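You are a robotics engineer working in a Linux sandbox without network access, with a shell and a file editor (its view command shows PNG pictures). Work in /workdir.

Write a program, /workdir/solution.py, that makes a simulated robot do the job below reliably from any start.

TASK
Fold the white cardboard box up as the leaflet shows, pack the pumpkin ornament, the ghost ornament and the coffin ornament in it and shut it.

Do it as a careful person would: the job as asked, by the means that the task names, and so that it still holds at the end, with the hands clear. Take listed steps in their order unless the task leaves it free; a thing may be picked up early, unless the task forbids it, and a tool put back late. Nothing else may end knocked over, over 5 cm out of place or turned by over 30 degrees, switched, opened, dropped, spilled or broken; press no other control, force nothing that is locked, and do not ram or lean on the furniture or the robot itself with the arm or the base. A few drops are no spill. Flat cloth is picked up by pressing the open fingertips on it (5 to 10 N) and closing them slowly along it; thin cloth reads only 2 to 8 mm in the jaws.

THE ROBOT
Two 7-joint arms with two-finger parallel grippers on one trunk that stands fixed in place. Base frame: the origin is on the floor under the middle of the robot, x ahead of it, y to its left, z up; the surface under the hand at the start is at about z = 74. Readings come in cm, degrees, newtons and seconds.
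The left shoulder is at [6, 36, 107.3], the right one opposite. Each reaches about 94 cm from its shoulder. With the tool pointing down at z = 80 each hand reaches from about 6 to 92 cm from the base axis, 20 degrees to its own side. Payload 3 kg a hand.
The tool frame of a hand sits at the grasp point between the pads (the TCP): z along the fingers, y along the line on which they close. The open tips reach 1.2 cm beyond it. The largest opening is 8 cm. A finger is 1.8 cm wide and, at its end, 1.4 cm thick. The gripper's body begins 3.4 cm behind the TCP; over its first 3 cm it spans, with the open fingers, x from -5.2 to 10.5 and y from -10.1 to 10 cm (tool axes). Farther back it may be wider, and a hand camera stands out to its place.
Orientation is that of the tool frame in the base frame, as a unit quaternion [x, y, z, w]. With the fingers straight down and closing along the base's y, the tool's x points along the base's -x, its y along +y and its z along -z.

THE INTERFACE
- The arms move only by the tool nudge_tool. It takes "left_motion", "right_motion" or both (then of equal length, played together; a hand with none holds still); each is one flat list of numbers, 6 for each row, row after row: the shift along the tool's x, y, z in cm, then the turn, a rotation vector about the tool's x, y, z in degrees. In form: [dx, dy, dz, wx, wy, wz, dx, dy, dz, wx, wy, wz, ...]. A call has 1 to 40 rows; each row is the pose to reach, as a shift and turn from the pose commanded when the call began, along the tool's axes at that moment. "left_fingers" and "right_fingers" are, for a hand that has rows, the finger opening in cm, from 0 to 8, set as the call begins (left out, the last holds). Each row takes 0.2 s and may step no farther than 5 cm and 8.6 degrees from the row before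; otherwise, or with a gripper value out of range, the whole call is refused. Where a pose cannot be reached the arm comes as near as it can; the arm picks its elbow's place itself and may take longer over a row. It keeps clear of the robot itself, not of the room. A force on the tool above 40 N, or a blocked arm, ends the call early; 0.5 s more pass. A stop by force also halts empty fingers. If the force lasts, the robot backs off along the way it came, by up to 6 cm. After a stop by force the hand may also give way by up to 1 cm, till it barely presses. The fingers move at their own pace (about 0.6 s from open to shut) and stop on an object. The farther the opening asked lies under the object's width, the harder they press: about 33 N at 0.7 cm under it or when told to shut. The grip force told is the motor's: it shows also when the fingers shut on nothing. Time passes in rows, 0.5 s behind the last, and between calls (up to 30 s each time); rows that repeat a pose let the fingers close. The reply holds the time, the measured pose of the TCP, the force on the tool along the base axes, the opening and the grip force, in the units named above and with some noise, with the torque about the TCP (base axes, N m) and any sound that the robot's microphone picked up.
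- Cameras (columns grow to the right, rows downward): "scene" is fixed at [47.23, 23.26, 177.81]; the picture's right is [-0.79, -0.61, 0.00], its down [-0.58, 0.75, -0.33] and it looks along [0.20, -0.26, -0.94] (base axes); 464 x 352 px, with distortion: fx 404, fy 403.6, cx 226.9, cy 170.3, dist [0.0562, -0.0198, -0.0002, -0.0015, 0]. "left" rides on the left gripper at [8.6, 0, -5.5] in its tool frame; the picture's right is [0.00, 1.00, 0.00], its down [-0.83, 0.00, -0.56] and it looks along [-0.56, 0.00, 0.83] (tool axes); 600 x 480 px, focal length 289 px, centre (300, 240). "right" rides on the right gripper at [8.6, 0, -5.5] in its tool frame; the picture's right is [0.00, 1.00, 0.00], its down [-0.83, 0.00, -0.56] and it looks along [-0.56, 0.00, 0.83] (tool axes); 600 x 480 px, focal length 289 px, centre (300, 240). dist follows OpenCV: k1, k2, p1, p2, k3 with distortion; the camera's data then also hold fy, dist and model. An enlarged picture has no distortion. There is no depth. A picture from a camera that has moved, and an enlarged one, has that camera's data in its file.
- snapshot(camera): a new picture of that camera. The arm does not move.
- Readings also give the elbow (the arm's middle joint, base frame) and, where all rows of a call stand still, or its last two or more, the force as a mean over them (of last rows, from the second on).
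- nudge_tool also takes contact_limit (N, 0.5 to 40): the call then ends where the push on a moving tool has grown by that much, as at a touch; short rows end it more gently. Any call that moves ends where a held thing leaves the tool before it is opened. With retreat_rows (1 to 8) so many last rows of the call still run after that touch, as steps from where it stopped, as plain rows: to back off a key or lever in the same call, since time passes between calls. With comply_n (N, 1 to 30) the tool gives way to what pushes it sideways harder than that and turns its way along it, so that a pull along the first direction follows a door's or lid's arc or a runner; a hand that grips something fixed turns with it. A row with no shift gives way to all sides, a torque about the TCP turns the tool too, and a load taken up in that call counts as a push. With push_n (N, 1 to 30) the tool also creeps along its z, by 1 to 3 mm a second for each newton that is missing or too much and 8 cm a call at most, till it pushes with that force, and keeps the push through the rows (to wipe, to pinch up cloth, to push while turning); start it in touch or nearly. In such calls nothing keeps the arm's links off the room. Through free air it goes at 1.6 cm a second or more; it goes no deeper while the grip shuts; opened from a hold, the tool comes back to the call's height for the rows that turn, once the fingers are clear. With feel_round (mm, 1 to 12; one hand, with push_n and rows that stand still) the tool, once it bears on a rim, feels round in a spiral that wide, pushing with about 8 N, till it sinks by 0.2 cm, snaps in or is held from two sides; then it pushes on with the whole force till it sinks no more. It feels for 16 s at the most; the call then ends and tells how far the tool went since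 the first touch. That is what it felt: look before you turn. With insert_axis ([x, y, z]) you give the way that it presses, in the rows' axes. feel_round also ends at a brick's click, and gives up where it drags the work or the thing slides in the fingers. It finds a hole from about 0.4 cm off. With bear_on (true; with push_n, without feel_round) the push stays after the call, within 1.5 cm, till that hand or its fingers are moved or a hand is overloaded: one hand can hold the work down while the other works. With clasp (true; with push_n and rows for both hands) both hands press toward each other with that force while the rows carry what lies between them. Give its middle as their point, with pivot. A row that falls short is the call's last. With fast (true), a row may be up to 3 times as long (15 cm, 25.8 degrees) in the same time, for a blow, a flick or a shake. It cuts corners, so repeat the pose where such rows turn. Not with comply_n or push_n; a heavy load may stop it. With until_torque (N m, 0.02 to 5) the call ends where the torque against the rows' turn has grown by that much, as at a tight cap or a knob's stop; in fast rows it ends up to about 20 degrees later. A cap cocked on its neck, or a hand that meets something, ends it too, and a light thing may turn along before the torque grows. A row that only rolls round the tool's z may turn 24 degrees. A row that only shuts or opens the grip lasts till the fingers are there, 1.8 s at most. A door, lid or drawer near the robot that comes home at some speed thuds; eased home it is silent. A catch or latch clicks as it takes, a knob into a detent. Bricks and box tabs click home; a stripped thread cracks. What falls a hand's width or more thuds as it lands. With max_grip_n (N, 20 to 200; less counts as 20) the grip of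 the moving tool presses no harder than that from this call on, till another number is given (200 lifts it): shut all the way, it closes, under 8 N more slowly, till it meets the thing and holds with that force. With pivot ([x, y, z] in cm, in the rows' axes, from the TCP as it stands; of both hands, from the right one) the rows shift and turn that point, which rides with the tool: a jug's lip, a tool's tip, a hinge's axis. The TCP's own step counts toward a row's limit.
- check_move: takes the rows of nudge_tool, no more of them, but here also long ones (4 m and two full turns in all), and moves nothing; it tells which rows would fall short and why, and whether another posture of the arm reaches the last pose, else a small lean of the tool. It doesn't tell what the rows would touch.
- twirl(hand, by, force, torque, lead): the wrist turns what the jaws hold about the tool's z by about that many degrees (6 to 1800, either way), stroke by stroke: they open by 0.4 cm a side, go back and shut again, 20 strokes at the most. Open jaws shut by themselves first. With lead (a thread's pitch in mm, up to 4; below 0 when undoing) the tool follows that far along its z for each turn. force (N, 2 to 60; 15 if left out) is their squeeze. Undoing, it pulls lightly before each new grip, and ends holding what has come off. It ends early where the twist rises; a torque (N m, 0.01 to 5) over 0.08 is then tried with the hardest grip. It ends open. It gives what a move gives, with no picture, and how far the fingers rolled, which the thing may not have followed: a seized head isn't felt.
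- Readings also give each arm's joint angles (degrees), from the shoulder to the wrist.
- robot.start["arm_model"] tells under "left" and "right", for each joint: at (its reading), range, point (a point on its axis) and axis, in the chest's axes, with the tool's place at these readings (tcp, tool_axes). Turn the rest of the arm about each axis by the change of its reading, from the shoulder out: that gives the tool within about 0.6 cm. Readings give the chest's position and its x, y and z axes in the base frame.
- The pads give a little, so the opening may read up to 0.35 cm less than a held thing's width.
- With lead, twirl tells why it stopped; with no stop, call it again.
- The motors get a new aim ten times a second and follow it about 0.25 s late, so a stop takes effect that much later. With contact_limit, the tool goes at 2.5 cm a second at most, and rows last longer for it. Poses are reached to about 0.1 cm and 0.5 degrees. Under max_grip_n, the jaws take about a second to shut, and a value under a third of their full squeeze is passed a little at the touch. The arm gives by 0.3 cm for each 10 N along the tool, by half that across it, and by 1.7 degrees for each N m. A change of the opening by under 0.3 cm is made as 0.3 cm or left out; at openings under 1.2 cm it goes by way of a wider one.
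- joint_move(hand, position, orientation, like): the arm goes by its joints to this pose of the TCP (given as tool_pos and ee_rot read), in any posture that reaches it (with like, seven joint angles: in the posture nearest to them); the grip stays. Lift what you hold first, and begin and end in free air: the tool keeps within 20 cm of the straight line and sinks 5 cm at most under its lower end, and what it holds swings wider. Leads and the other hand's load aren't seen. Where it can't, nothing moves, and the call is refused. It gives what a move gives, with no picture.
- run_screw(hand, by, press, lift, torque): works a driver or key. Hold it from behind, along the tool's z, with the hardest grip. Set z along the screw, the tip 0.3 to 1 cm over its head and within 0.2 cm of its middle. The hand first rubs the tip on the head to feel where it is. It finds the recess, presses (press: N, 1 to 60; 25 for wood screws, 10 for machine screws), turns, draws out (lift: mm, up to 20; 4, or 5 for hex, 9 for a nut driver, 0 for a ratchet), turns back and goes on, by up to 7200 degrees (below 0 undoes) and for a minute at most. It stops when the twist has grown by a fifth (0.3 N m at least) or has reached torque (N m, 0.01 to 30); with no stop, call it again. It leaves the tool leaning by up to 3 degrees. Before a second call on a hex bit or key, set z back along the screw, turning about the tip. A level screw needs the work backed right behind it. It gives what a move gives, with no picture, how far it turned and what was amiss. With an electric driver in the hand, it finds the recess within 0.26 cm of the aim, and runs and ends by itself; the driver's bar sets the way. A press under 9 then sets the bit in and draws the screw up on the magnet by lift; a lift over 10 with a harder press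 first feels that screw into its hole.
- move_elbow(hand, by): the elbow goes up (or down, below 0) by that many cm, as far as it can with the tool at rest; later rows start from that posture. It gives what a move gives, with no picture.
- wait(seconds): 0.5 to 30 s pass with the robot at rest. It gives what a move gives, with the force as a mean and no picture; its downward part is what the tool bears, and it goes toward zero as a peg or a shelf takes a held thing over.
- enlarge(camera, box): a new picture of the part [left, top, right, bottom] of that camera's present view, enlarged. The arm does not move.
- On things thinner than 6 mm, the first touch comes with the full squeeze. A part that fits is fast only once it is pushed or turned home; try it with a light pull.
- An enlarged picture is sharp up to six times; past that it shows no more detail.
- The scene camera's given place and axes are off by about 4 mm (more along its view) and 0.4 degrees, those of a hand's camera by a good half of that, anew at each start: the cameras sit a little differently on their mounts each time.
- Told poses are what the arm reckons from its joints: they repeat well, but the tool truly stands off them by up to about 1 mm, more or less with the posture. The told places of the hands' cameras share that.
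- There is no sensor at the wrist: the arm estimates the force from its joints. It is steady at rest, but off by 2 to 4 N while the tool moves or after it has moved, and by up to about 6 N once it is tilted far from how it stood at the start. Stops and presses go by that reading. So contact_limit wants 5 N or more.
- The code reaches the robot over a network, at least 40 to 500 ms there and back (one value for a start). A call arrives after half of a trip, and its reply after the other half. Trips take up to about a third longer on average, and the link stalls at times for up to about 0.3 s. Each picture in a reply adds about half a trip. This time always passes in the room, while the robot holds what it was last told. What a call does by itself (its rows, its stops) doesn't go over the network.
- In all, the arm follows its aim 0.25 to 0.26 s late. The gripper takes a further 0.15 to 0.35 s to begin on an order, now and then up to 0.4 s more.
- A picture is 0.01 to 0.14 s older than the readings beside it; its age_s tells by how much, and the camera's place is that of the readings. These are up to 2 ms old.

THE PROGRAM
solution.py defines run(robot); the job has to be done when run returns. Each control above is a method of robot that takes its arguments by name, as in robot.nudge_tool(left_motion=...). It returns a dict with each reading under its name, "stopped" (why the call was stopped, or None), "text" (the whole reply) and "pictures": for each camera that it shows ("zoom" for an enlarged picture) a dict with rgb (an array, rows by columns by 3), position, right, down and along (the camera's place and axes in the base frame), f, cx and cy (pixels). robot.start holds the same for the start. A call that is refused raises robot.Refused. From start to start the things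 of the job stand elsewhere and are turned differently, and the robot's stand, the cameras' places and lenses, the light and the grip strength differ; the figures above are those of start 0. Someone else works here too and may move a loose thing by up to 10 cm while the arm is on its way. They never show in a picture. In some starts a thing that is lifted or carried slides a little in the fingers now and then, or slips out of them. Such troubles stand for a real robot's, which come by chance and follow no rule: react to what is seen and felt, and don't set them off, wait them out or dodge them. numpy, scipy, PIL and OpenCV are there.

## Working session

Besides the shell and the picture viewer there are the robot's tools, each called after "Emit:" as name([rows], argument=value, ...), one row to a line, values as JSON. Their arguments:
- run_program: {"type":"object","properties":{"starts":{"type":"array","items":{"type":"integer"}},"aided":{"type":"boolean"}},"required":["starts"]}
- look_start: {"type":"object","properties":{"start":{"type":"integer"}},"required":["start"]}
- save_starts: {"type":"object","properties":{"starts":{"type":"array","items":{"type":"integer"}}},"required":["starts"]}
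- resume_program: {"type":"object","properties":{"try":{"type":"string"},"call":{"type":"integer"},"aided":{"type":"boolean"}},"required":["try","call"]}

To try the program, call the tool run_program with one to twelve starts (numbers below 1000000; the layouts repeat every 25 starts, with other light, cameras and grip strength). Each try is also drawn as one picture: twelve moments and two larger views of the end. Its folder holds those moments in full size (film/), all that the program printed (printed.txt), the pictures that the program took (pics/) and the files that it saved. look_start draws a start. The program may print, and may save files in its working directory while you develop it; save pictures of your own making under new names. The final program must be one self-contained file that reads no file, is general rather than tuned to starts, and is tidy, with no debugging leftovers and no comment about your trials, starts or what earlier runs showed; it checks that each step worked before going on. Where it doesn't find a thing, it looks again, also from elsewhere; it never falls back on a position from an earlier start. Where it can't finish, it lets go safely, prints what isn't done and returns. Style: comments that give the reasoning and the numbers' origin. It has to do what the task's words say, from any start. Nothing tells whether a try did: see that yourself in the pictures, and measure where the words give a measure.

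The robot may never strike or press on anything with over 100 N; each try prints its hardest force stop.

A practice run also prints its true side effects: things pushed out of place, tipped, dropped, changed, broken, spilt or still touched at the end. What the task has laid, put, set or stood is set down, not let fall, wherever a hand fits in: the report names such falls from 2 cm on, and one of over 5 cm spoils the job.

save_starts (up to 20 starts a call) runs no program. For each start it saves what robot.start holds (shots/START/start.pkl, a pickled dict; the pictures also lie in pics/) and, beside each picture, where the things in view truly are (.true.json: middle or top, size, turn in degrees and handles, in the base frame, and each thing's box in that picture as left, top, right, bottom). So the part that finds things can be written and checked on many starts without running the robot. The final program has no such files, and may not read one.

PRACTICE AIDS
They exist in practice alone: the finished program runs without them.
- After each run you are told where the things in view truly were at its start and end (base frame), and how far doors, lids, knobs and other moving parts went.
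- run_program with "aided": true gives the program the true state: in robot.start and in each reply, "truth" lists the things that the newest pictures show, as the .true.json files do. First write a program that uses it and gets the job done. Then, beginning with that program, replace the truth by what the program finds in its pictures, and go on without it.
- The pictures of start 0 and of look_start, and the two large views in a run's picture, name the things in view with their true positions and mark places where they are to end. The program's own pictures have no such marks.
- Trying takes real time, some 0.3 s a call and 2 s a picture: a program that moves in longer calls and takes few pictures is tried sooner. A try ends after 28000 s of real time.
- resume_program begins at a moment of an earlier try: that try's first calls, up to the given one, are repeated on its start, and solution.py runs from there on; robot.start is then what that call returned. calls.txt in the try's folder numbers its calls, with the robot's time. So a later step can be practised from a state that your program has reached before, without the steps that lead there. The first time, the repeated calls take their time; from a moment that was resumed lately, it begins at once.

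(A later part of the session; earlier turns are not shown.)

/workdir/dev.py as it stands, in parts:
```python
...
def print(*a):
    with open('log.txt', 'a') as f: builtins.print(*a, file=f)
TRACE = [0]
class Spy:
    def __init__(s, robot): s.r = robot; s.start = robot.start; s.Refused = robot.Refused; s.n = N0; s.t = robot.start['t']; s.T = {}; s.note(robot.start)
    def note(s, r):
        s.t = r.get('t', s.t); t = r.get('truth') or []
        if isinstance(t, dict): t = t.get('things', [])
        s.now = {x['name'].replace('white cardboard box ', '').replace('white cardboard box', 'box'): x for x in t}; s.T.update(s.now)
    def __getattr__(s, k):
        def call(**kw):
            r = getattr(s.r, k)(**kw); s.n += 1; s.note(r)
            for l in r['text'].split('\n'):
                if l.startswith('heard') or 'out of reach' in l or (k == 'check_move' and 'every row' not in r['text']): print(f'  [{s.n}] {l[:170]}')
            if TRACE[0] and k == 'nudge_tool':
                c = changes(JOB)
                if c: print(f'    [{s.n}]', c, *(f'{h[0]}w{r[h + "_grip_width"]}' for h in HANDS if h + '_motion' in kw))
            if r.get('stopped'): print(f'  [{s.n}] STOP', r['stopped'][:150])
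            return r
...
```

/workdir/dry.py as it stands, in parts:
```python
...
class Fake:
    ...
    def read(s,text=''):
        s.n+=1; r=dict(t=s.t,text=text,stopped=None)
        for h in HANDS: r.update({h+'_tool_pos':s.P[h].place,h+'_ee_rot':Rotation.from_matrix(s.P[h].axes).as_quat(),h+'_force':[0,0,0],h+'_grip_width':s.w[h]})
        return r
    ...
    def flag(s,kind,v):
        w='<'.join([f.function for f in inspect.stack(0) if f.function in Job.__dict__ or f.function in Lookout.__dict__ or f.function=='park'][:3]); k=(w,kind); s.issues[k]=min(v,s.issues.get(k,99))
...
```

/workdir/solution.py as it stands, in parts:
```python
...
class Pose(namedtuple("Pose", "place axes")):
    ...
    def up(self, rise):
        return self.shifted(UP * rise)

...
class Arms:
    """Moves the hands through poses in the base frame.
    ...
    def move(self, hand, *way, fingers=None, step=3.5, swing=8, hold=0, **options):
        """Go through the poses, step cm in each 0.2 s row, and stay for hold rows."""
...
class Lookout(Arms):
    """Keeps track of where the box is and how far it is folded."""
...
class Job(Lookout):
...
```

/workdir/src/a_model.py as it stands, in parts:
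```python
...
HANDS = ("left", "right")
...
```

Emit:
run_program(starts=[0,13,15], aided=true)

```text
start 0: the program ran to its end; ended at 1103 s after 605 calls; force stops 0; side effects: none; picture: runs/050_start0/film.png
truly, at the start (base frame, cm): white cardboard box middle [75.0, 21.7, 74.1], turned 157.0 degrees; pumpkin ornament middle [61.0, -20.6, 75.8], turned -94.0 degrees; white cardboard box inside top [74.9, 21.5, 74.3], turned 157.0 degrees; ghost ornament middle [69.5, -21.1, 75.8], turned -94.0 degrees; coffin ornament middle [78.3, -21.7, 75.8], turned -94.0 degrees; white cardboard box right back ear middle [61.5, 16.0, 74.1], turned to 0.0 degrees (shut 90.0, open 0.0); white cardboard box right side middle [65.7, 25.7, 74.1], turned to -0.0 degrees (shut 90.0, open 0.0); white cardboard box right lid wing middle [58.3, 6.0, 74.1], turned to 0.0 degrees (shut 90.0, open 0.0); white cardboard box lid flap middle [63.0, -6.2, 74.1], turned to 0.0 degrees (shut 90.0, open 0.0); ornament board middle [69.5, -21.1, 74.4], turned -94.0 degrees; white cardboard box right front ear middle [70.0, 35.6, 74.1], turned to -0.0 degrees (shut 90.0, open 0.0); white cardboard box back wall middle [70.8, 11.9, 74.1], turned to -0.0 degrees (shut 90.0, open 0.0); white cardboard box lid middle [66.8, 2.7, 74.1], turned to 0.0 degrees (shut 90.0, open 0.0); white cardboard box front wall middle [79.2, 31.4, 74.1], turned to -0.0 degrees (shut 90.0, open 0.0); pumpkin lid middle [78.6, -36.5, 77.7], turned -90.0 degrees; white cardboard box wall top middle [80.3, 34.0, 74.1], turned to -0.0 degrees (shut 90.0, open 0.0)
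truly, at the end (base frame, cm): white cardboard box middle [59.3, 17.5, 74.1], turned -180.0 degrees; pumpkin ornament middle [58.3, 20.5, 75.2], turned 0.0 degrees; white cardboard box inside top [59.3, 17.4, 74.3], turned -180.0 degrees; ghost ornament middle [61.8, 15.3, 75.2], turned -90.0 degrees; coffin ornament middle [56.1, 15.1, 75.2], turned -82.0 degrees; white cardboard box right back ear middle [54.3, 9.7, 76.7], turned to 89.6 degrees (shut 90.0, open 0.0); white cardboard box right side middle [51.5, 17.5, 76.6], turned to 88.8 degrees (shut 90.0, open 0.0); white cardboard box wall top middle [59.2, 25.4, 79.1], turned to 81.1 degrees (shut 90.0, open 0.0); white cardboard box back wall middle [59.3, 6.9, 74.2], turned to 0.0 degrees (shut 90.0, open 0.0); white cardboard box left back ear middle [64.2, 9.7, 76.7], turned to 89.5 degrees (shut 90.0, open 0.0); white cardboard box inner wall middle [59.2, 25.0, 76.7], turned to 98.0 degrees (shut 90.0, open 0.0); folded orange t-shirt middle [70.6, 54.5, 77.1], turned -89.0 degrees; white cardboard box front wall middle [59.2, 25.7, 76.6], turned to 89.5 degrees (shut 90.0, open 0.0); white cardboard box right lid wing middle [52.2, -3.5, 76.0], turned to 95.6 degrees (shut 90.0, open 0.0); white cardboard box left side middle [67.0, 17.6, 76.6], turned to 88.7 degrees (shut 90.0, open 0.0); folded orange t-shirt middle [71.6, 54.9, 75.0], turned -91.0 degrees
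truly, parts that move: white cardboard box right back ear turns from 90 (shut) to 0 (open) degrees: 0 at the start, -9.4 to 157.6 on the way, 89.6 at the end; white cardboard box right side turns from 90 (shut) to 0 (open) degrees: -0 at the start, -0 to 140.6 on the way, 88.8 at the end; white cardboard box right lid wing turns from 90 (shut) to 0 (open) degrees: 0 at the start, 0 to 162.7 on the way, 95.6 at the end; white cardboard box lid flap turns from 90 (shut) to 0 (open) degrees: 0 at the start, 0 to 111.6 on the way, 62.7 at the end; white cardboard box right front ear turns from 90 (shut) to 0 (open) degrees: -0 at the start, -9.2 to 157.8 on the way, 89.6 at the end; white cardboard box back wall turns from 90 (shut) to 0 (open) degrees: -0 at the start, -0.1 to 0.7 on the way, 0 at the end; white cardboard box lid turns from 90 (shut) to 0 (open) degrees: 0 at the start, -0.1 to 0.2 on the way, -0 at the end; white cardboard box front wall turns from 90 (shut) to 0 (open) degrees: -0 at the start, -0 to 90.6 on the way, 89.5 at the end

start 13: the program ran to its end; ended at 933 s after 424 calls; force stops 1, the hardest at 80 N; side effects: order box lid is still touched; picture: runs/050_start13/film.png
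truly, at the start (base frame, cm): white cardboard box middle [71.7, 7.2, 74.1], turned 1.0 degrees; pumpkin ornament middle [60.6, -19.1, 75.8], turned -83.0 degrees; white cardboard box inside top [71.7, 7.4, 74.3], turned 1.0 degrees; ghost ornament middle [69.2, -18.1, 75.8], turned -83.0 degrees; coffin ornament middle [77.9, -17.0, 75.8], turned -83.0 degrees; white cardboard box left back ear middle [61.5, 17.7, 74.1], turned to 0.0 degrees (shut 90.0, open 0.0); ornament board middle [69.2, -18.1, 74.4], turned -83.0 degrees; white cardboard box left lid wing middle [62.4, 28.2, 74.1], turned to 0.0 degrees (shut 90.0, open 0.0); white cardboard box left side middle [61.6, 7.1, 74.1], turned to -0.0 degrees (shut 90.0, open 0.0); white cardboard box back wall middle [71.6, 17.9, 74.1], turned to -0.0 degrees (shut 90.0, open 0.0); white cardboard box lid middle [71.5, 28.0, 74.1], turned to 0.0 degrees (shut 90.0, open 0.0); white cardboard box left front ear middle [61.7, -3.6, 74.1], turned to -0.0 degrees (shut 90.0, open 0.0); pumpkin lid middle [78.6, -36.5, 77.7], turned -90.0 degrees; white cardboard box inner wall middle [71.8, -8.9, 74.1], turned to 0.0 degrees (shut 90.0, open 0.0); white cardboard box wall top middle [71.8, -6.2, 74.1], turned to -0.0 degrees (shut 90.0, open 0.0); white cardboard box front wall middle [71.8, -3.4, 74.1], turned to -0.0 degrees (shut 90.0, open 0.0)
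truly, at the end (base frame, cm): white cardboard box middle [63.5, 5.1, 74.2], turned 1.0 degrees; pumpkin ornament middle [60.6, -19.1, 75.8], turned -83.0 degrees; white cardboard box inside top [63.5, 5.3, 74.3], turned 1.0 degrees; ghost ornament middle [69.2, -18.1, 75.8], turned -83.0 degrees; coffin ornament middle [77.9, -17.0, 75.8], turned -83.0 degrees; white cardboard box left lid wing middle [54.1, 26.0, 74.2], turned to 0.3 degrees (shut 90.0, open 0.0); white cardboard box lid middle [63.2, 25.8, 74.1], turned to 0.0 degrees (shut 90.0, open 0.0); white cardboard box back wall middle [63.4, 15.7, 74.2], turned to -0.0 degrees (shut 90.0, open 0.0); white cardboard box right lid wing middle [70.3, 26.3, 76.0], turned to 93.5 degrees (shut 90.0, open 0.0); white cardboard box lid flap middle [63.1, 34.4, 75.9], turned to 62.5 degrees (shut 90.0, open 0.0); white cardboard box right side middle [71.3, 5.2, 76.6], turned to 88.8 degrees (shut 90.0, open 0.0); white cardboard box left side middle [55.8, 5.0, 76.6], turned to 88.8 degrees (shut 90.0, open 0.0); white cardboard box wall top middle [63.7, -2.7, 79.1], turned to 81.1 degrees (shut 90.0, open 0.0); white cardboard box front wall middle [63.7, -3.1, 76.6], turned to 89.5 degrees (shut 90.0, open 0.0); folded orange t-shirt middle [70.6, 54.6, 77.1], turned -89.0 degrees; folded orange t-shirt middle [71.6, 55.0, 75.0], turned -91.0 degrees
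truly, parts that move: white cardboard box left back ear turns from 90 (shut) to 0 (open) degrees: 0 at the start, -11.1 to 157.5 on the way, 90.4 at the end; white cardboard box left lid wing turns from 90 (shut) to 0 (open) degrees: 0 at the start, 0 to 0.3 on the way, 0.3 at the end; white cardboard box left side turns from 90 (shut) to 0 (open) degrees: -0 at the start, -0 to 141.4 on the way, 88.8 at the end; white cardboard box back wall turns from 90 (shut) to 0 (open) degrees: -0 at the start, -0.2 to -0 on the way, -0 at the end; white cardboard box lid turns from 90 (shut) to 0 (open) degrees: 0 at the start, 0 to 0.1 on the way, 0 at the end; white cardboard box left front ear turns from 90 (shut) to 0 (open) degrees: -0 at the start, -10.9 to 157.3 on the way, 89.6 at the end; white cardboard box inner wall turns from 90 (shut) to 0 (open) degrees: 0 at the start, 0 to 109.6 on the way, 98 at the end; white cardboard box wall top turns from 90 (shut) to 0 (open) degrees: -0 at the start, -0 to 97.8 on the way, 81.1 at the end

start 15: the program ran to its end; ended at 984 s after 499 calls; force stops 0; side effects: order box left side is still touched; picture: runs/050_start15/film.png
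truly, at the start (base frame, cm): white cardboard box middle [65.0, 12.5, 74.1], turned 157.0 degrees; pumpkin ornament middle [60.4, -24.2, 75.8], turned -86.0 degrees; white cardboard box inside top [64.9, 12.4, 74.3], turned 157.0 degrees; ghost ornament middle [69.0, -23.6, 75.8], turned -86.0 degrees; coffin ornament middle [77.8, -23.0, 75.8], turned -86.0 degrees; white cardboard box right side middle [55.7, 16.6, 74.1], turned to -0.0 degrees (shut 90.0, open 0.0); white cardboard box right back ear middle [51.5, 6.9, 74.1], turned to 0.0 degrees (shut 90.0, open 0.0); white cardboard box back wall middle [60.7, 2.8, 74.1], turned to -0.0 degrees (shut 90.0, open 0.0); white cardboard box right front ear middle [60.0, 26.4, 74.1], turned to -0.0 degrees (shut 90.0, open 0.0); white cardboard box front wall middle [69.2, 22.3, 74.1], turned to -0.0 degrees (shut 90.0, open 0.0); white cardboard box left side middle [74.2, 8.5, 74.1], turned to -0.0 degrees (shut 90.0, open 0.0); white cardboard box wall top middle [70.3, 24.8, 74.1], turned to -0.0 degrees (shut 90.0, open 0.0); white cardboard box left back ear middle [70.0, -1.2, 74.1], turned to 0.0 degrees (shut 90.0, open 0.0); white cardboard box right lid wing middle [48.2, -3.2, 74.1], turned to 0.0 degrees (shut 90.0, open 0.0); white cardboard box lid middle [56.7, -6.5, 74.1], turned to -0.0 degrees (shut 90.0, open 0.0); white cardboard box inner wall middle [71.4, 27.4, 74.1], turned to 0.0 degrees (shut 90.0, open 0.0)
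truly, at the end (base frame, cm): white cardboard box middle [59.2, 12.9, 74.2], turned -170.0 degrees; pumpkin ornament middle [60.4, -24.2, 75.8], turned -86.0 degrees; white cardboard box inside top [59.2, 12.7, 74.3], turned -170.0 degrees; ghost ornament middle [63.1, 11.6, 75.2], turned -80.0 degrees; coffin ornament middle [63.5, 12.2, 77.0], turned -79.0 degrees; white cardboard box left side middle [66.7, 14.2, 76.6], turned to 89.6 degrees (shut 90.0, open 0.0); white cardboard box left back ear middle [65.4, 6.0, 76.6], turned to 88.7 degrees (shut 90.0, open 0.0); white cardboard box back wall middle [61.0, 2.4, 74.2], turned to -0.0 degrees (shut 90.0, open 0.0); white cardboard box left front ear middle [62.5, 21.4, 76.6], turned to 89.6 degrees (shut 90.0, open 0.0); white cardboard box right back ear middle [55.7, 4.3, 76.7], turned to 90.1 degrees (shut 90.0, open 0.0); white cardboard box inner wall middle [57.9, 20.2, 76.7], turned to 98.2 degrees (shut 90.0, open 0.0); white cardboard box wall top middle [57.8, 20.6, 79.1], turned to 80.9 degrees (shut 90.0, open 0.0); white cardboard box front wall middle [57.8, 20.9, 76.6], turned to 89.5 degrees (shut 90.0, open 0.0); white cardboard box right side middle [51.6, 11.6, 76.6], turned to 88.8 degrees (shut 90.0, open 0.0); white cardboard box right front ear middle [53.1, 19.8, 76.7], turned to 89.6 degrees (shut 90.0, open 0.0); white cardboard box left lid wing middle [69.8, -6.6, 76.0], turned to 93.8 degrees (shut 90.0, open 0.0)
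truly, parts that move: white cardboard box right side turns from 90 (shut) to 0 (open) degrees: -0 at the start, -0 to 143.2 on the way, 88.8 at the end; white cardboard box right back ear turns from 90 (shut) to 0 (open) degrees: 0 at the start, -14.7 to 158.2 on the way, 90.1 at the end; white cardboard box back wall turns from 90 (shut) to 0 (open) degrees: -0 at the start, -0.1 to 0.1 on the way, -0 at the end; white cardboard box right front ear turns from 90 (shut) to 0 (open) degrees: -0 at the start, -14.5 to 159 on the way, 89.6 at the end; white cardboard box front wall turns from 90 (shut) to 0 (open) degrees: -0 at the start, -0 to 90.6 on the way, 89.5 at the end; white cardboard box left side turns from 90 (shut) to 0 (open) degrees: -0 at the start, -0 to 140.3 on the way, 89.6 at the end; white cardboard box wall top turns from 90 (shut) to 0 (open) degrees: -0 at the start, -0 to 97.5 on the way, 80.9 at the end; white cardboard box left back ear turns from 90 (shut) to 0 (open) degrees: 0 at the start, -8.6 to 155.7 on the way, 88.7 at the end
```

```bash
cd /workdir; ls -ld --time-style=full-iso runs/050*/ ; for d in runs/050*; do ls -l --time-style=full-iso $d/pics | sed -n '2p;$p' | awk '{print $7,$9}'; done; cut -c1-190 runs/050_start0/log.txt
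```

```text
drwxr-xr-x 4 agent agent 4096 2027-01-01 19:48:19.617454133 +0000 runs/050_start0/
drwxr-xr-x 4 agent agent 4096 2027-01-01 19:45:04.325445896 +0000 runs/050_start13/
drwxr-xr-x 4 agent agent 4096 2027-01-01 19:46:21.225449140 +0000 runs/050_start15/
00:00:00.000000000 000_left.json
00:00:00.000000000 661_right.png
00:00:00.000000000 000_left.json
00:00:00.000000000 473_left.png
00:00:00.000000000 000_left.json
00:00:00.000000000 548_right.png
  [36] look l s0.98 (75.0,21.8,157) e[-0.04  0.06 -0.32]
== [36] raise_sides[] t54 strip[-15.5  42. ]
  [49] look l s0.93 (75.0,21.8,157) e[-0.04  0.05 -0.3 ]
  [60] lift_edge off[ 0.3 -0.3] NS=16
  [64] bend_inward off[ 0.4 -0.3] NS=83
  [69] look l s0.92 (75.4,21.6,156) e[-0.02  0.09 -0.12] NS=83/83
  [88] look l s0.92 (63.5,19.5,-180) e[-0.09  0.07  0.06]
  [105] look l s0.91 (63.6,19.5,-180) e[-0.02  0.08  0.1 ]
  [117] lift_edge off[-0.4 -0.1] FS=17
  [121] bend_inward off[-0.4 -0.1] FS=82
  [126] look l s0.87 (63.1,19.5,-179) e[0.02 0.06 0.03] FS=82/82
== [134] fold_ears[1] t263
  [147] look r s1.00 (63.2,19.5,-179) e[0.07 0.13 0.05]
  [153] fold_ear FBE=90
  [160] fold_ear NBE=90
  [166] look r s0.99 (63.2,19.6,-179) e[ 0.09  0.25 -0.04] FBE=90/90 NBE=90/90
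== [166] fold_ears[-1] t330
  [176] press lag[0.18 0.13 1.15] F18 off[-0.1 -0.2]
  [180] look l s0.90 (63.1,19.4,-179) e[ 0.    0.03 -0.03]
  [186] fold_ear FS=80 FFE=88
  [193] fold_ear NFE=90
  [199] look l s0.90 (63.1,19.4,-179) e[-0.09 -0.02 -0.08] FFE=89/88 NFE=91/90
== [199] lock_front_wall[] t401
  [215] press lag[0.14 0.17 1.37] F22 off[0.3 0. ] FS=89 NS=91
  [216] square_sides off[0.3 0. ]
  [220] look l s0.85 (63.3,19.4,-179) e[-0.08  0.02 -0.42]
  [232] lift_edge WT=9
  [239] raise_front_wall FW=51 WT=32
  [251] heard: click, click
  [255] roll_front_wall off[ 0.1 -0.3] FW=90 WT=81 IW=98
  [260] look l s0.89 (63.3,19.1,-179) e[-0.13  0.03 -0.17] FW=90/90
== [260] fold_lid_panels[] t534
  [273] look l s0.00 (63.5,21.3,180) e[-0.13 -0.17 -0.01]
   ^ truth used
  [287] look r s1.00 (63.7,21.5,180) e[ 0.09  0.05 -0.07]
  [300] lift_edge flap=18
  [307] fold_flap flap=63
  [319] lift_edge fw=18
  [323] bend_inward fw=94
  [335] lift_edge nw=16
  [339] bend_inward nw=96
  [347] look r s0.92 (63.8,21.7,180) e[ 0.08  0.14 -0.48] flap=61/63 fw=95/94 nw=96/96
== [347] pack['ghost'] t717
  [360] look l s0.00 (59.2,16.9,-180) e[ 0.04 -0.65  0.03] FW=82/90
   ^ truth used
  [365] ghost s0.91 [ 69.67 -21.  ] -94 [69.5, -21.1, 75.8] -94.0 0
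  [369] ghost s0.91 [ 69.77 -21.  ] -94 [69.5, -21.1, 75.8] -94.0 0
  [380] look l s0.88 (59.2,17.5,-180) e[0.01 0.01 0.09]
  [395] ghost s0.70 [61.71 15.22] -90 [61.7, 15.2, 75.2] -90.0 0
== [395] pack['coffin'] t794
  [400] coffin s0.78 [ 78.33 -21.5 ] -90 [78.3, -21.7, 75.8] -94.0 0
  [404] coffin s0.80 [ 78.33 -21.6 ] -98 [78.3, -21.7, 75.8] -94.0 0
  [415] look l s0.85 (59.2,17.5,-180) e[0.02 0.   0.07]
  [430] coffin s0.77 [55.82 14.7 ] -74 [56.1, 15.0, 75.2] -82.0 0
== [430] pack['pumpkin'] t844
  [435] pumpkin s0.66 [ 61.  -20.5] -90 [61.0, -20.6, 75.8] -94.0 0
  [439] pumpkin s0.64 [ 61.1 -20.4] -98 [61.0, -20.6, 75.8] -94.0 0
  [450] look l s0.83 (59.2,17.5,-180) e[-0.   -0.    0.07] WT=86/81
  [464] pumpkin s0.31 [57.99 19.5 ] -174 [58.2, 20.6, 75.2] 4.0 0
Trying to pack the pumpkin: the pumpkin does not lie in its place
   at pack  {'l': array([59.13, 50.45, 94.51]), 'r': array([50.8 , 12.53, 91.02])}
  [490] look l s0.61 (57.6,17.7,180) e[-1.6   0.21 -0.1 ] FS=65/89 FBE=94/90 NBE=85/90 WT=86/81 fw=102/94 nw=107/96
   ^ truth used
== [490] pack['pumpkin'] t935
  [495] pumpkin s0.33 [ 81.   -37.33] -98 [58.2, 20.6, 75.2] 4.0 0
  [499] pumpkin s0.31 [ 79.3  -37.63] -178 [58.2, 20.6, 75.2] 4.0 0
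  [503] pumpkin s0.36 [57.87 20.33] 10 [58.2, 20.6, 75.2] 4.0 0
  [507] pumpkin s0.78 [58.27 20.63] 2 [58.2, 20.6, 75.2] 4.0 0
  [520] look l s0.92 (59.2,17.5,-180) e[-0.    0.02  0.13]
  [534] pumpkin s0.31 [57.69 19.32] -122 [58.3, 20.5, 75.2] 2.0 0
Trying to pack the pumpkin: the pumpkin does not lie in its place
   at pack  {'l': array([59.21, 50.44, 94.58]), 'r': array([50.76, 12.48, 91.  ])}
  [560] look l s0.61 (57.6,17.7,180) e[-1.63  0.17 -0.11] NS=93/89 FS=65/89 FBE=94/90 FFE=96/90 fw=102/94 nw=107/96
   ^ truth used
== [560] pack['pumpkin'] t1038
  [565] pumpkin s0.33 [ 81.   -37.33] -98 [58.3, 20.5, 75.2] 2.0 0
  [569] pumpkin s0.31 [ 79.3  -37.53] -178 [58.3, 20.5, 75.2] 2.0 0
  [573] pumpkin s0.36 [58.03 20.33] 2 [58.3, 20.5, 75.2] 2.0 0
  [577] pumpkin s0.78 [58.33 20.63] 2 [58.3, 20.5, 75.2] 2.0 0
  [590] look l s0.91 (59.3,17.5,-180) e[-0.05  0.02  0.1 ]
  [605] pumpkin s0.31 [57.75 19.32] -122 [58.3, 20.5, 75.2] 0.0 0
Trying to pack the pumpkin: the pumpkin does not lie in its place
   at pack  {'l': array([59.17, 50.49, 94.52]), 'r': array([50.86, 12.41, 90.97])}
dev stop
end [605] t1102
```

```bash
cd /workdir && cut -c1-190 runs/050_start13/log.txt | grep -v "fold_ear \|lift_edge\|bend_inward"; echo; cut -c1-190 runs/050_start15/log.txt | grep -v "fold_ear "
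```

```text
  [36] look l s0.96 (71.8,7.2,1) e[ 0.07  0.02 -0.33]
== [36] raise_sides[] t62 strip[-12.75  42.25]
  [48] look l s1.00 (71.7,7.2,1) e[ 0.04  0.02 -0.27]
  [68] look l s0.76 (71.9,7.2,0) e[0.04 0.04 0.3 ] NS=122/83
   ^ truth used
  [87] look l s1.00 (63.7,9.8,0) e[ 0.17 -0.    0.38]
  [100] press lag[0.29 0.2  1.42] F30 off[-0.2  0. ]
  [103] look l s0.99 (63.5,9.8,0) e[ 0.05 -0.02  0.34]
  [124] look l s0.96 (63.4,9.8,1) e[ 0.01  0.06 -0.22] FS=82/83
== [132] fold_ears[1] t284
  [146] look l s1.00 (63.5,9.7,1) e[ 0.11  0.04 -0.25]
  [165] look l s0.96 (63.5,9.6,1) e[ 0.09 -0.09 -0.26] FBE=91/90 NBE=91/91
== [165] fold_ears[-1] t357
  [174] press lag[ 0.25 -0.01  0.9 ] F17 FS=80
  [178] look r s0.89 (63.4,9.6,1) e[ 0.04 -0.13 -0.24]
  [197] look r s0.89 (63.4,9.6,1) e[-0.   -0.19 -0.16] FFE=91/90 NFE=91/90
== [197] lock_front_wall[] t430
  [213] press lag[ 0.19 -0.01  1.19] F28 off[0.3 0.1] FS=91 NS=92
  [214] square_sides off[0.3 0.2]
  [218] look r s0.87 (63.8,9.6,1) e[ 0.02 -0.2   0.23]
  [224] feel z75.59 off[-0.   0.2]
  [238] raise_front_wall off[0.1 0.3] FW=51 WT=31 IW=3
  [250] heard: click, click
  [254] roll_front_wall off[0.2 0.4] FW=90 WT=81 IW=98 FS=89 NS=89
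  [259] look r s0.00 (64.0,9.8,1) e[-0.   -0.18  0.47] FW=89/90
   ^ truth used
== [259] fold_lid_panels[] t573
  [272] look r s0.00 (63.6,5.8,0) e[0.05 0.51 0.12] FW=82/90
   ^ truth used
  [287] look l s1.00 (63.7,5.3,0) e[0.16 0.01 0.13]
  [294] feel z75.50 off[-0.2 -0. ]
  [307] fold_flap flap=63
  [328] STOP stopped in row 3 (right hand): the arm was blocked (hand on something outside); the commanded pose is now the measured one
Trying to fold the flap and the wings: stopped in row 3 (right hand): the arm was blocked (hand on something outside); the commanded pose is now the measured one
  [358] look l s0.92 (63.7,5.2,1) e[ 0.1  -0.01 -0.14] NFE=86/90 WT=92/81 flap=61/63 fw=93/94 nw=0/0
   ^ truth used
== [358] fold_lid_panels[] t784
  [373] look l s1.00 (63.7,5.2,1) e[ 0.15  0.02 -0.23]
  [376] STOP stopped in row 3 (right hand): the arm was blocked (hand on something outside); the commanded pose is now the measured one
Trying to fold the flap and the wings: stopped in row 3 (right hand): the arm was blocked (hand on something outside); the commanded pose is now the measured one
  [406] look l s0.88 (63.6,5.1,1) e[ 0.12 -0.03  0.1 ] WT=96/81 IW=93/98 flap=60/63 fw=94/94 nw=1/0
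   ^ truth used
== [406] fold_lid_panels[] t890
  [421] look l s1.00 (63.6,5.2,1) e[0.13 0.06 0.05]
  [424] STOP stopped in row 3 (right hand): the force on the tool passed its limit at 80 N (the readings are from after the stop) (forearm on the other arm); the c
Trying to fold the flap and the wings: stopped in row 3 (right hand): the force on the tool passed its limit at 80 N (the readings are from after the stop) (forearm on the other arm); the co
dev stop
end [424] t933

  [36] look l s0.97 (64.9,12.4,157) e[-0.1  -0.05 -0.37]
== [36] raise_sides[] t56 strip[-18.5  42. ]
  [48] look l s0.90 (64.9,12.5,157) e[-0.02 -0.03 -0.41]
  [58] lift_edge NS=17
  [62] bend_inward NS=84
  [67] look l s0.91 (64.9,12.4,157) e[-0.03 -0.08 -0.44] NS=84/84
  [86] look l s0.92 (63.6,14.8,-180) e[-0.01 -0.07  0.09]
  [102] look l s0.93 (63.5,14.8,-180) e[-0.05 -0.06  0.06]
  [113] lift_edge off[-0.2  0.1] FS=18
  [117] bend_inward off[-0.2  0.1] FS=83
  [122] look l s0.87 (63.3,14.8,-179) e[-0.02 -0.06 -0.29] FS=82/83
== [130] fold_ears[1] t269
  [143] look r s1.00 (63.4,14.7,-179) e[ 0.07 -0.15 -0.35]
  [162] look r s0.97 (63.3,14.9,-179) e[ 0.04  0.01 -0.3 ] FBE=89/89 NBE=91/91
== [162] fold_ears[-1] t337
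  [172] press lag[0.22 0.14 1.21] F21 FS=80
  [176] look l s0.90 (63.3,14.8,-179) e[-0.01 -0.08 -0.37]
  [195] look l s0.85 (63.3,14.8,-179) e[ 0.01 -0.11 -0.39] FFE=90/89 NFE=92/91
== [195] lock_front_wall[] t408
  [211] press lag[0.17 0.12 1.33] F26 off[0.3 0.1] FS=90 NS=91
  [212] square_sides off[0.3 0.1]
  [216] look l s0.77 (63.5,14.8,-180) e[-0.06 -0.11  0.05]
  [228] lift_edge WT=9
  [235] raise_front_wall FW=51 WT=32 IW=3
  [247] heard: click, click
  [251] roll_front_wall off[ 0.2 -0.3] FW=90 WT=81 IW=98 NS=89
  [256] look l s0.89 (63.6,14.4,-180) e[-0.13 -0.15  0.16] FW=89/90
== [256] fold_lid_panels[] t545
  [269] look l s0.00 (63.5,18.4,-180) e[-0.05 -0.13  0.32]
   ^ truth used
  [283] look r s1.00 (63.7,18.3,-180) e[-0.02 -0.18  0.31]
  [289] feel z75.65 off[0.  0.2]
  [296] lift_edge off[0.1 0.4] flap=17
  [303] fold_flap off[0.1 0.4] flap=60
  [308] feel z75.76 off[0.1 0.4]
  [315] lift_edge off[0.2 0.3] fw=17
  [319] bend_inward off[0.2 0.3] fw=94
  [325] feel z75.75 off[0.2 0.3]
  [331] lift_edge off[0.2 0.3] nw=16
  [335] bend_inward off[0.2 0.3] nw=95
  [343] look r s0.91 (63.9,18.5,180) e[-0.02 -0.06 -0.12] flap=59/60 fw=94/94 nw=95/95
== [343] pack['ghost'] t731
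  [356] look l s0.00 (62.1,14.4,180) e[-0.03 -0.15 -0.01]
   ^ truth used
  [361] ghost s0.91 [ 69.17 -23.67] -86 [69.0, -23.6, 75.8] -86.0 0
  [365] ghost s0.70 [ 69.07 -23.77] -86 [69.0, -23.6, 75.8] -86.0 0
  [376] look l s0.83 (62.0,14.4,180) e[-0.05 -0.19 -0.03]
  [384] feel z76.24 off[0.1 0.2]
  [387] set_down off[0.1 0.2]
  [391] ghost s0.39 [60.25  7.2 ] -262 [65.3, 12.2, 75.2] -90.0 0
Trying to pack the ghost: the ghost does not lie in its place
   at pack off[0.1 0.2] {'l': array([62.08, 47.33, 94.48]), 'r': array([57.26,  5.61, 91.01])}
  [417] look l s0.93 (62.1,14.5,-180) e[-0.01 -0.09  0.08] WT=91/81
   ^ truth used
== [417] pack['ghost'] t850
  [422] ghost s0.39 [ 78.17 -23.5 ] -74 [65.3, 12.2, 75.2] -90.0 0
  [426] ghost s0.43 [ 77.97 -23.5 ] -78 [65.3, 12.2, 75.2] -90.0 0
  [437] look l s0.00 (62.1,14.4,180) e[-0.04 -0.19 -0.01]
   ^ truth used
  [450] ghost s0.40 [62.   9.8] -10 [65.5, 12.4, 75.2] -90.0 0
Trying to pack the ghost: the ghost does not lie in its place
   at pack  {'l': array([62.11, 47.58, 94.47]), 'r': array([57.17,  5.74, 90.98])}
  [476] look l s0.92 (62.1,14.6,-180) e[ 0.01 -0.04  0.13] WT=92/81
   ^ truth used
== [476] pack['ghost'] t946
  [481] ghost s0.33 [ 67.5  -13.17] -82 [65.5, 12.4, 75.2] -90.0 0
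  [485] ghost s0.32 [ 68.5  -12.07] -102 [65.5, 12.4, 75.2] -90.0 0
  [489] ghost s0.38 [68.43  8.1 ] -178 [65.5, 12.4, 75.2] -90.0 0
  [493] ghost s0.41 [67.43 10.3 ] 10 [65.5, 12.4, 75.2] -90.0 0
Trying to pack the ghost: the fingers did not get the ghost
   at take < pack off[-2.9 -1.7] {'l': array([62.09, 47.61, 94.53]), 'r': array([67.43, 10.33, 77.97])}
dev stop
end [499] t984
```

```bash
cd /workdir && ls runs/050_start13/film | tr '\n' ' '; sed -n '/^32[4-8] /p;/^42[1-4] /p' runs/050_start13/calls.txt | cut -c1-200; cat dry.py | head -80; grep -n "STOP" runs/050_start13/printed.txt | head
```

```text
00_0s.png 01_35s.png 02_75s.png 03_121s.png 04_170s.png 05_246s.png 06_307s.png 07_429s.png 08_591s.png 09_735s.png 10_840s.png 11_933s.png 324 716.6 s nudge_tool
325 718.2 s nudge_tool
326 721.2 s nudge_tool
327 722.1 s nudge_tool
328 724.4 s nudge_tool
421 925.7 s snapshot
422 928.8 s nudge_tool
423 930.2 s nudge_tool
424 933.2 s nudge_tool
import sys,glob,pickle
import check,geo
from vis import truth0
exec(''.join(open(f).read() for f in sorted(glob.glob('/workdir/src/*.py'))))
np.set_printoptions(precision=1,suppress=True,linewidth=200)
import inspect
class Fake:
    class Refused(Exception): pass
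    def __init__(s,k):
        s.start=pickle.load(open(f'shots/{k}/start.pkl','rb')); s.t=0; s.n=0; s.issues={}
        s.P={h:Pose(np.array(s.start[h+'_tool_pos']),upright(0)) for h in HANDS}; s.w={h:8 for h in HANDS}; s.q={h:np.array(s.start[h+'_joint angles']) for h in HANDS}
    def read(s,text=''):
        s.n+=1; r=dict(t=s.t,text=text,stopped=None)
        for h in HANDS: r.update({h+'_tool_pos':s.P[h].place,h+'_ee_rot':Rotation.from_matrix(s.P[h].axes).as_quat(),h+'_force':[0,0,0],h+'_grip_width':s.w[h]})
        return r
    def rows(s,h,m):
        p,R=s.P[h]; return [Pose(p+R@r[:3],R@Rotation.from_rotvec(r[3:],degrees=True).as_matrix()) for r in np.reshape(m,(-1,6))]
    def flag(s,kind,v):
        w='<'.join([f.function for f in inspect.stack(0) if f.function in Job.__dict__ or f.function in Lookout.__dict__ or f.function=='park'][:3]); k=(w,kind); s.issues[k]=min(v,s.issues.get(k,99))
    def ik(s,h,P,q):
        q,e=geo.ik(h,*P,q,it=30)
        if e>.3:
            q2,e2=geo.ik(h,*P,None,it=120)
            if e2<e: q,e=q2,e2
        return q,e
    def nudge_tool(s,**k):
        for h in HANDS:
            if h+'_motion' not in k: continue
            s.w[h]=k.get(h+'_fingers',s.w[h]); assert 0<=s.w[h]<=8; rows=s.rows(h,k[h+'_motion']); assert len(rows)<=40; s.t+=.2*len(rows)+.7
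            for i,r in enumerate(rows):
                assert np.linalg.norm(r.place-s.P[h].place)<5 and np.degrees(Rotation.from_matrix(r.axes.T@s.P[h].axes).magnitude())<8.6
                s.P[h]=r
                if i%2 and i<len(rows)-1: continue
                s.q[h],e=s.ik(h,r,s.q[h])
                if e>.3: s.flag('REACH '+h,-e)
                elif s.q[h][3]<36: s.flag('stretch '+h,s.q[h][3])
                H={x:check.placed(s.P[x],s.w[x]) for x in HANDS}
                if np.linalg.norm(s.P['left'].place-s.P['right'].place)<32:
                    d=min((check.cdist(A,B),a+'|'+b) for a,A in H['left'].items() for b,B in H['right'].items())
                    if d[0]<2: s.flag('hands '+d[1],d[0])
                C={x:geo.arm_caps(x,s.q[x]) for x in HANDS}
                d=min(check.segd(a[0],a[1],b[0],b[1])-a[2]-b[2] for a in C['left'].values() for b in C['right'].values())
                if d<5: s.flag('arms',d)
                for n,A in H[h].items():
                    if n[:3] in('tip','fin'): continue
                    if A[:,2].min()<74.8: s.flag('table '+n,A[:,2].min()-74)
                    if A[:,2].min()<80 and JOB.box:
                        for m,B in JOB.box.corners().items():
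                            d=check.cdist(A,B)
                            if d<.3: s.flag(f'{n}|{m}',d)
        return s.read()
    def wait(s,seconds): s.t+=seconds; return s.read()
    def joint_move(s,hand,like,**k): s.t+=2; s.q[hand]=geo.ik(hand,*s.P[hand],like,200)[0]; return s.read()
    def check_move(s,**k):
        (key,m),=k.items(); h=key.split('_')[0]
        return s.read('every row is in reach' if all(s.ik(h,r,s.q[h])[1]<.3 for r in s.rows(h,m)) else 'no')
REST={'side':83,'ear':90,'wing':93,'flap':62,'front wall':90,'lid':92,'back wall':22}
def setup(k):
    T=truth0(k); b=T['white cardboard box']; g=globals(); at={}
    g['search_box']=lambda *a: Box(*b['centre'][:2],b['yaw']); g['fit_box']=lambda box,*a,**k:(box,1)
    g['crease_angle']=lambda box,p,n:[v for key,v in REST.items() if n.endswith(key)][0]
    gh=T['ghost ornament']; yr=gh['centre'][1]+4.5+13*abs(cosd(gh['yaw'])); yl={5:32,17:32,18:37,19:37,21:37}.get(k,42)
    g['free_strip']=lambda *a:(yr,yl)
    Job.picture=lambda s,c: type('P',(),dict(camera=c,mount=0)); Job.feel=lambda s,h,p,d:(s.move(h,p.up(-.3)),p.place[2]-.3)[1]
    Job.press=lambda s,h,p,f,touching=False: s.move(h,p); Job.lag=lambda s,h: np.zeros(3) if inspect.stack(0)[1].function!='lift_edge' or 'missing' not in open('/workdir/src/e_job.py').read() or 'bite' not in inspect.stack(0)[1].frame.f_locals else inspect.stack(0)[1].frame.f_locals['flat']*.33
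    def spot(s,name,near,span,scale):
        t=T[name+' ornament']
        if inspect.stack(0)[1].function=='pack': return 1,near,None
        at['w']=ORNAMENTS[name].width; return 1,np.array([*t['centre'][:2],ORNAMENT_TOP]),np.array([-sind(t['yaw']),cosd(t['yaw']),0])
    Job.spot=spot; Job.opening=lambda s,h: at.get('w',0)
_i=Job.__init__
def init(s,r):
    global JOB; JOB=s; _i(s,r)
Job.__init__=init
for k in map(int,sys.argv[1:]):
    setup(k); f=Fake(k); run(f); print('start',k,'calls',f.n,'t',round(f.t),'strip',np.array(JOB.strip),'end',JOB.box.origin)
    for (w,kind),v in f.issues.items(): print(f'   {kind} {v:.1f} @{w}')
```

View /workdir/runs/050_start13/film.png

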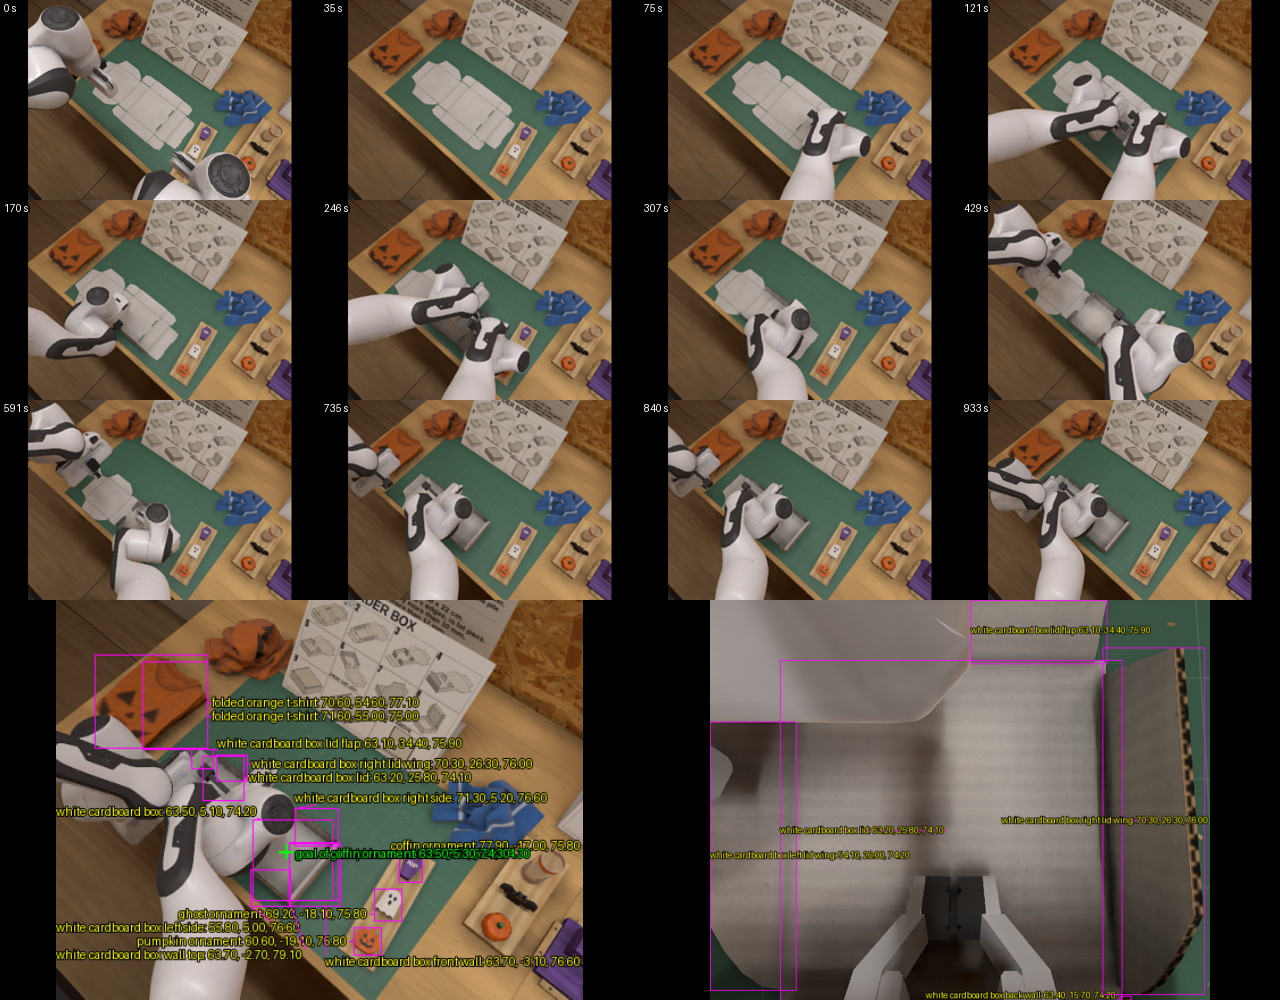

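```bash
cd /workdir && sed -n '/def fk/,$p' geo.py | head -70; grep -n "def segd\|def cdist\|def placed" -A3 check.py | head -30; ls runs/050_start13; cat runs/050_start13/pics/473_left.json | head -c 600
```

```text
def fk(h,q,full=False):
    m=AM[h]; R=np.eye(3); t=np.zeros(3); pts=[];axs=[]
    for i in range(7):
        p=np.array(m['point'][i])+[0,0,107.3]; a=np.array(m['axis'][i])
        pts.append(R@p+t); axs.append(R@a)
        Q=rot(a,q[i]-m['at'][i]); t=R@(p-Q@p)+t; R=R@Q
    p=R@(np.array(m['tcp'])+[0,0,107.3])+t; U,_,V=np.linalg.svd(np.array(m['tool_axes']).T); Rt=R@U@V
    return (p,Rt,np.array(pts),np.array(axs)) if full else (p,Rt)
def ik(h,p,R,q0=None,it=80):
    m=AM[h]; q=np.array(m['at'] if q0 is None else q0,float); lo,hi=np.array(m['range']).T
    for k in range(it):
        pc,Rc,pts,axs=fk(h,q,True)
        e=np.r_[p-pc,20*Ro.from_matrix(R@Rc.T).as_rotvec()]
        if np.linalg.norm(e)<.02: break
        J=np.vstack([np.cross(axs,pc-pts).T,20*axs.T])
        d=np.degrees(J.T@np.linalg.solve(J@J.T+4*np.eye(6),e)); d*=min(1,15/np.abs(d).max())
        q=np.clip(q+d,lo,hi)
    return q,np.linalg.norm(e)
def arm_caps(h,q):
    p,R,pts,axs=fk(h,q,True); E,Wc=pts[3],pts[4]; f=unit(axs[4]); f=f*np.sign(f@(Wc-E)); a6=unit(axs[5])*(1 if h=='right' else -1)
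    o=Wc-38.4*f; top=p-R[:,2]*20.7
    return {'fore':(o,o+f*13,6),'plate':(Wc-f*17+a6*6.5,Wc+a6*7.2,3.2),'wrist':(Wc-a6*1,Wc+a6*5.5,5),'l6':(top+R[:,2]*3,top-R[:,2]*4,4.8),'upper':(pts[0],E,6.5)}
5:def cdist(A,B):
6-    """distance between convex hulls (0 if they overlap)"""
7-    lb=np.linalg.norm(np.maximum(0,np.maximum(A.min(0)-B.max(0),B.min(0)-A.max(0))))
8-    if lb>4: return lb
--
11:def placed(pose,w): return {n:P@pose[1].T+pose[0] for n,P in hand_parts(w).items()}
12:def segd(a,b,c,d):
13-    t=np.linspace(0,1,12)[:,None]; return np.linalg.norm((a+(b-a)*t)[:,None]-(c+(d-c)*t)[None],axis=2).min()
14-def clear(hands,A,lim=.5):
15-    """hands: {name:(pose in box frame,w)}; returns list of (dist,what) below lim"""
calls.txt
film
film.png
log.txt
looks.pkl
pics
printed.txt
solution.py
state.jsonl
{"position": [63.06, 33.92, 103.79], "right": [-0.9998, -0.0201, -0.0006], "down": [-0.0201, 0.9997, 0.0157], "along": [0.0003, 0.0157, -0.9999], "f": 289.3, "cx": 300.0, "cy": 240.0, "age_s": 0.048}
```

```bash
cd /workdir && python3 - <<'E'
s=open('dry.py').read()
s=s.replace("""                if d<5: s.flag('arms',d)
""","""                if d<5: s.flag('arms',d)
                for x,o in (HANDS,HANDS[::-1]):
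                    for cn,(a,b,rad) in C[o].items():
                        pts=a+(b-a)*np.linspace(0,1,8)[:,None]
                        if np.linalg.norm(pts-s.P[x].place,axis=1).min()>30: continue
                        loc=(pts-s.P[x].place)@s.P[x].axes
                        d=np.linalg.norm(np.maximum(0,np.abs(loc-[0,0,-6.7])-[2.2,10.1,3.3]),axis=1).min()-rad
                        if d<5: s.flag(f'{x} body|{cn}',d)
""")
open('dry.py','w').write(s)
E
(python3 dry.py 13 > /tmp/d13.txt &  python3 dry.py 15 > /tmp/d15.txt; wait); grep -v "cam|\|table" /tmp/d13.txt /tmp/d15.txt | cut -c6-150
```

```text
d13.txt:The box is folded, packed and shut.
d13.txt:start 13 calls 383 t 826 strip [-12.  42.] end [63.5  5.  74. ]
d13.txt:   body|far side 0.2 @fold_ears
d13.txt:   body|near side 0.2 @fold_ears
d13.txt:   hands block|cam 1.7 @fold_ear<fold_ears
d13.txt:   body|far side 0.2 @square_sides<lock_front_wall
d13.txt:   body|near side 0.2 @square_sides<lock_front_wall
d13.txt:   hands block|body 0.4 @roll_front_wall<lock_front_wall
d13.txt:   hands body|body 0.3 @roll_front_wall<lock_front_wall
d13.txt:   arms 3.8 @roll_front_wall<lock_front_wall
d13.txt:   body|near front ear 0.0 @roll_front_wall<lock_front_wall
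d13.txt:   hands body|cam 0.4 @lift_edge<fold_flap<fold_lid_panels
d13.txt:   hands body|cam 0.4 @fold_wing<fold_lid_panels
d13.txt:   hands body|cam 0.4 @lift_edge<bend_inward<fold_wing
d13.txt:   hands body|cam 0.4 @bend_inward<fold_wing<fold_lid_panels
d13.txt:   arms 4.4 @lift_edge<bend_inward<fold_wing
d13.txt:   arms 4.3 @bend_inward<fold_wing<fold_lid_panels
d15.txt:The box is folded, packed and shut.
d15.txt:start 15 calls 394 t 852 strip [-18.2  42. ] end [61.8 14.8 74. ]
d15.txt:   body|far side 0.2 @fold_ears
d15.txt:   body|near side 0.2 @fold_ears
d15.txt:   hands block|cam 1.7 @fold_ear<fold_ears
d15.txt:   body|far side 0.2 @square_sides<lock_front_wall
d15.txt:   body|near side 0.2 @square_sides<lock_front_wall
d15.txt:   hands body|block 0.7 @roll_front_wall<lock_front_wall
d15.txt:   hands body|body 0.3 @roll_front_wall<lock_front_wall
d15.txt:   body|near front ear 0.0 @roll_front_wall<lock_front_wall
d15.txt:   right body|wrist 3.9 @lift_edge<fold_flap<fold_lid_panels
d15.txt:   right body|plate 4.6 @lift_edge<fold_flap<fold_lid_panels
d15.txt:   hands body|cam 1.0 @lift_edge<bend_inward<fold_wing
d15.txt:   hands body|cam 1.0 @bend_inward<fold_wing<fold_lid_panels
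```

```bash
cd /workdir && python3 - <<'E'
s=open('dev.py').read()
s=s.replace("""r = getattr(s.r, k)(**kw); s.n += 1; s.note(r)
""","""r = getattr(s.r, k)(**kw); s.n += 1; s.note(r)
            if 'left_joint angles' in r and k in ('nudge_tool', 'move_elbow'):
                with open('q.jsonl', 'a') as o: o.write(json.dumps([s.n, [f.name for f in traceback.extract_stack() if f.name in NAMES][:3], *(np.array(r[h + x]).tolist() for x in ('_joint angles', '_force', '_tool_pos') for h in HANDS)]) + '\\n')
""")
s=s.replace("TRACE = [0]\n","TRACE = [0]; NAMES = set(Job.__dict__) | set(Lookout.__dict__)\n")
open('dev.py','w').write(s)
E
cat src/*.py > solution.py; cat >> solution.py <<'E'

def run(robot):
    A=Arms(robot)
    def S(t): print(t,*(f'{h[0]} q{A.reading[h+"_joint angles"]} p{A.reading[h+"_tool_pos"]} e{A.reading[h+"_elbow"]} F{A.reading[h+"_force"]}' for h in HANDS))
    S('start'); robot.enlarge(camera='scene',box=[80,60,300,260])
    p=A.aim['left']
    for h,by in (('left',-6),('right',-6),('left',-6),('right',-6)):
        try: A.reading=robot.move_elbow(hand=h,by=by); S(f'{h}{by} '+A.reading['text'].split('\n')[0][:80])
        except robot.Refused as e: print(e)
    robot.enlarge(camera='scene',box=[80,60,300,260])
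    try:
        for dz in (2,4,5.2): A.move('left',p.up(-dz),step=.5); S(f'down{dz}')
    except Trouble as e: print(e)
E
```

```text
(no output)
```

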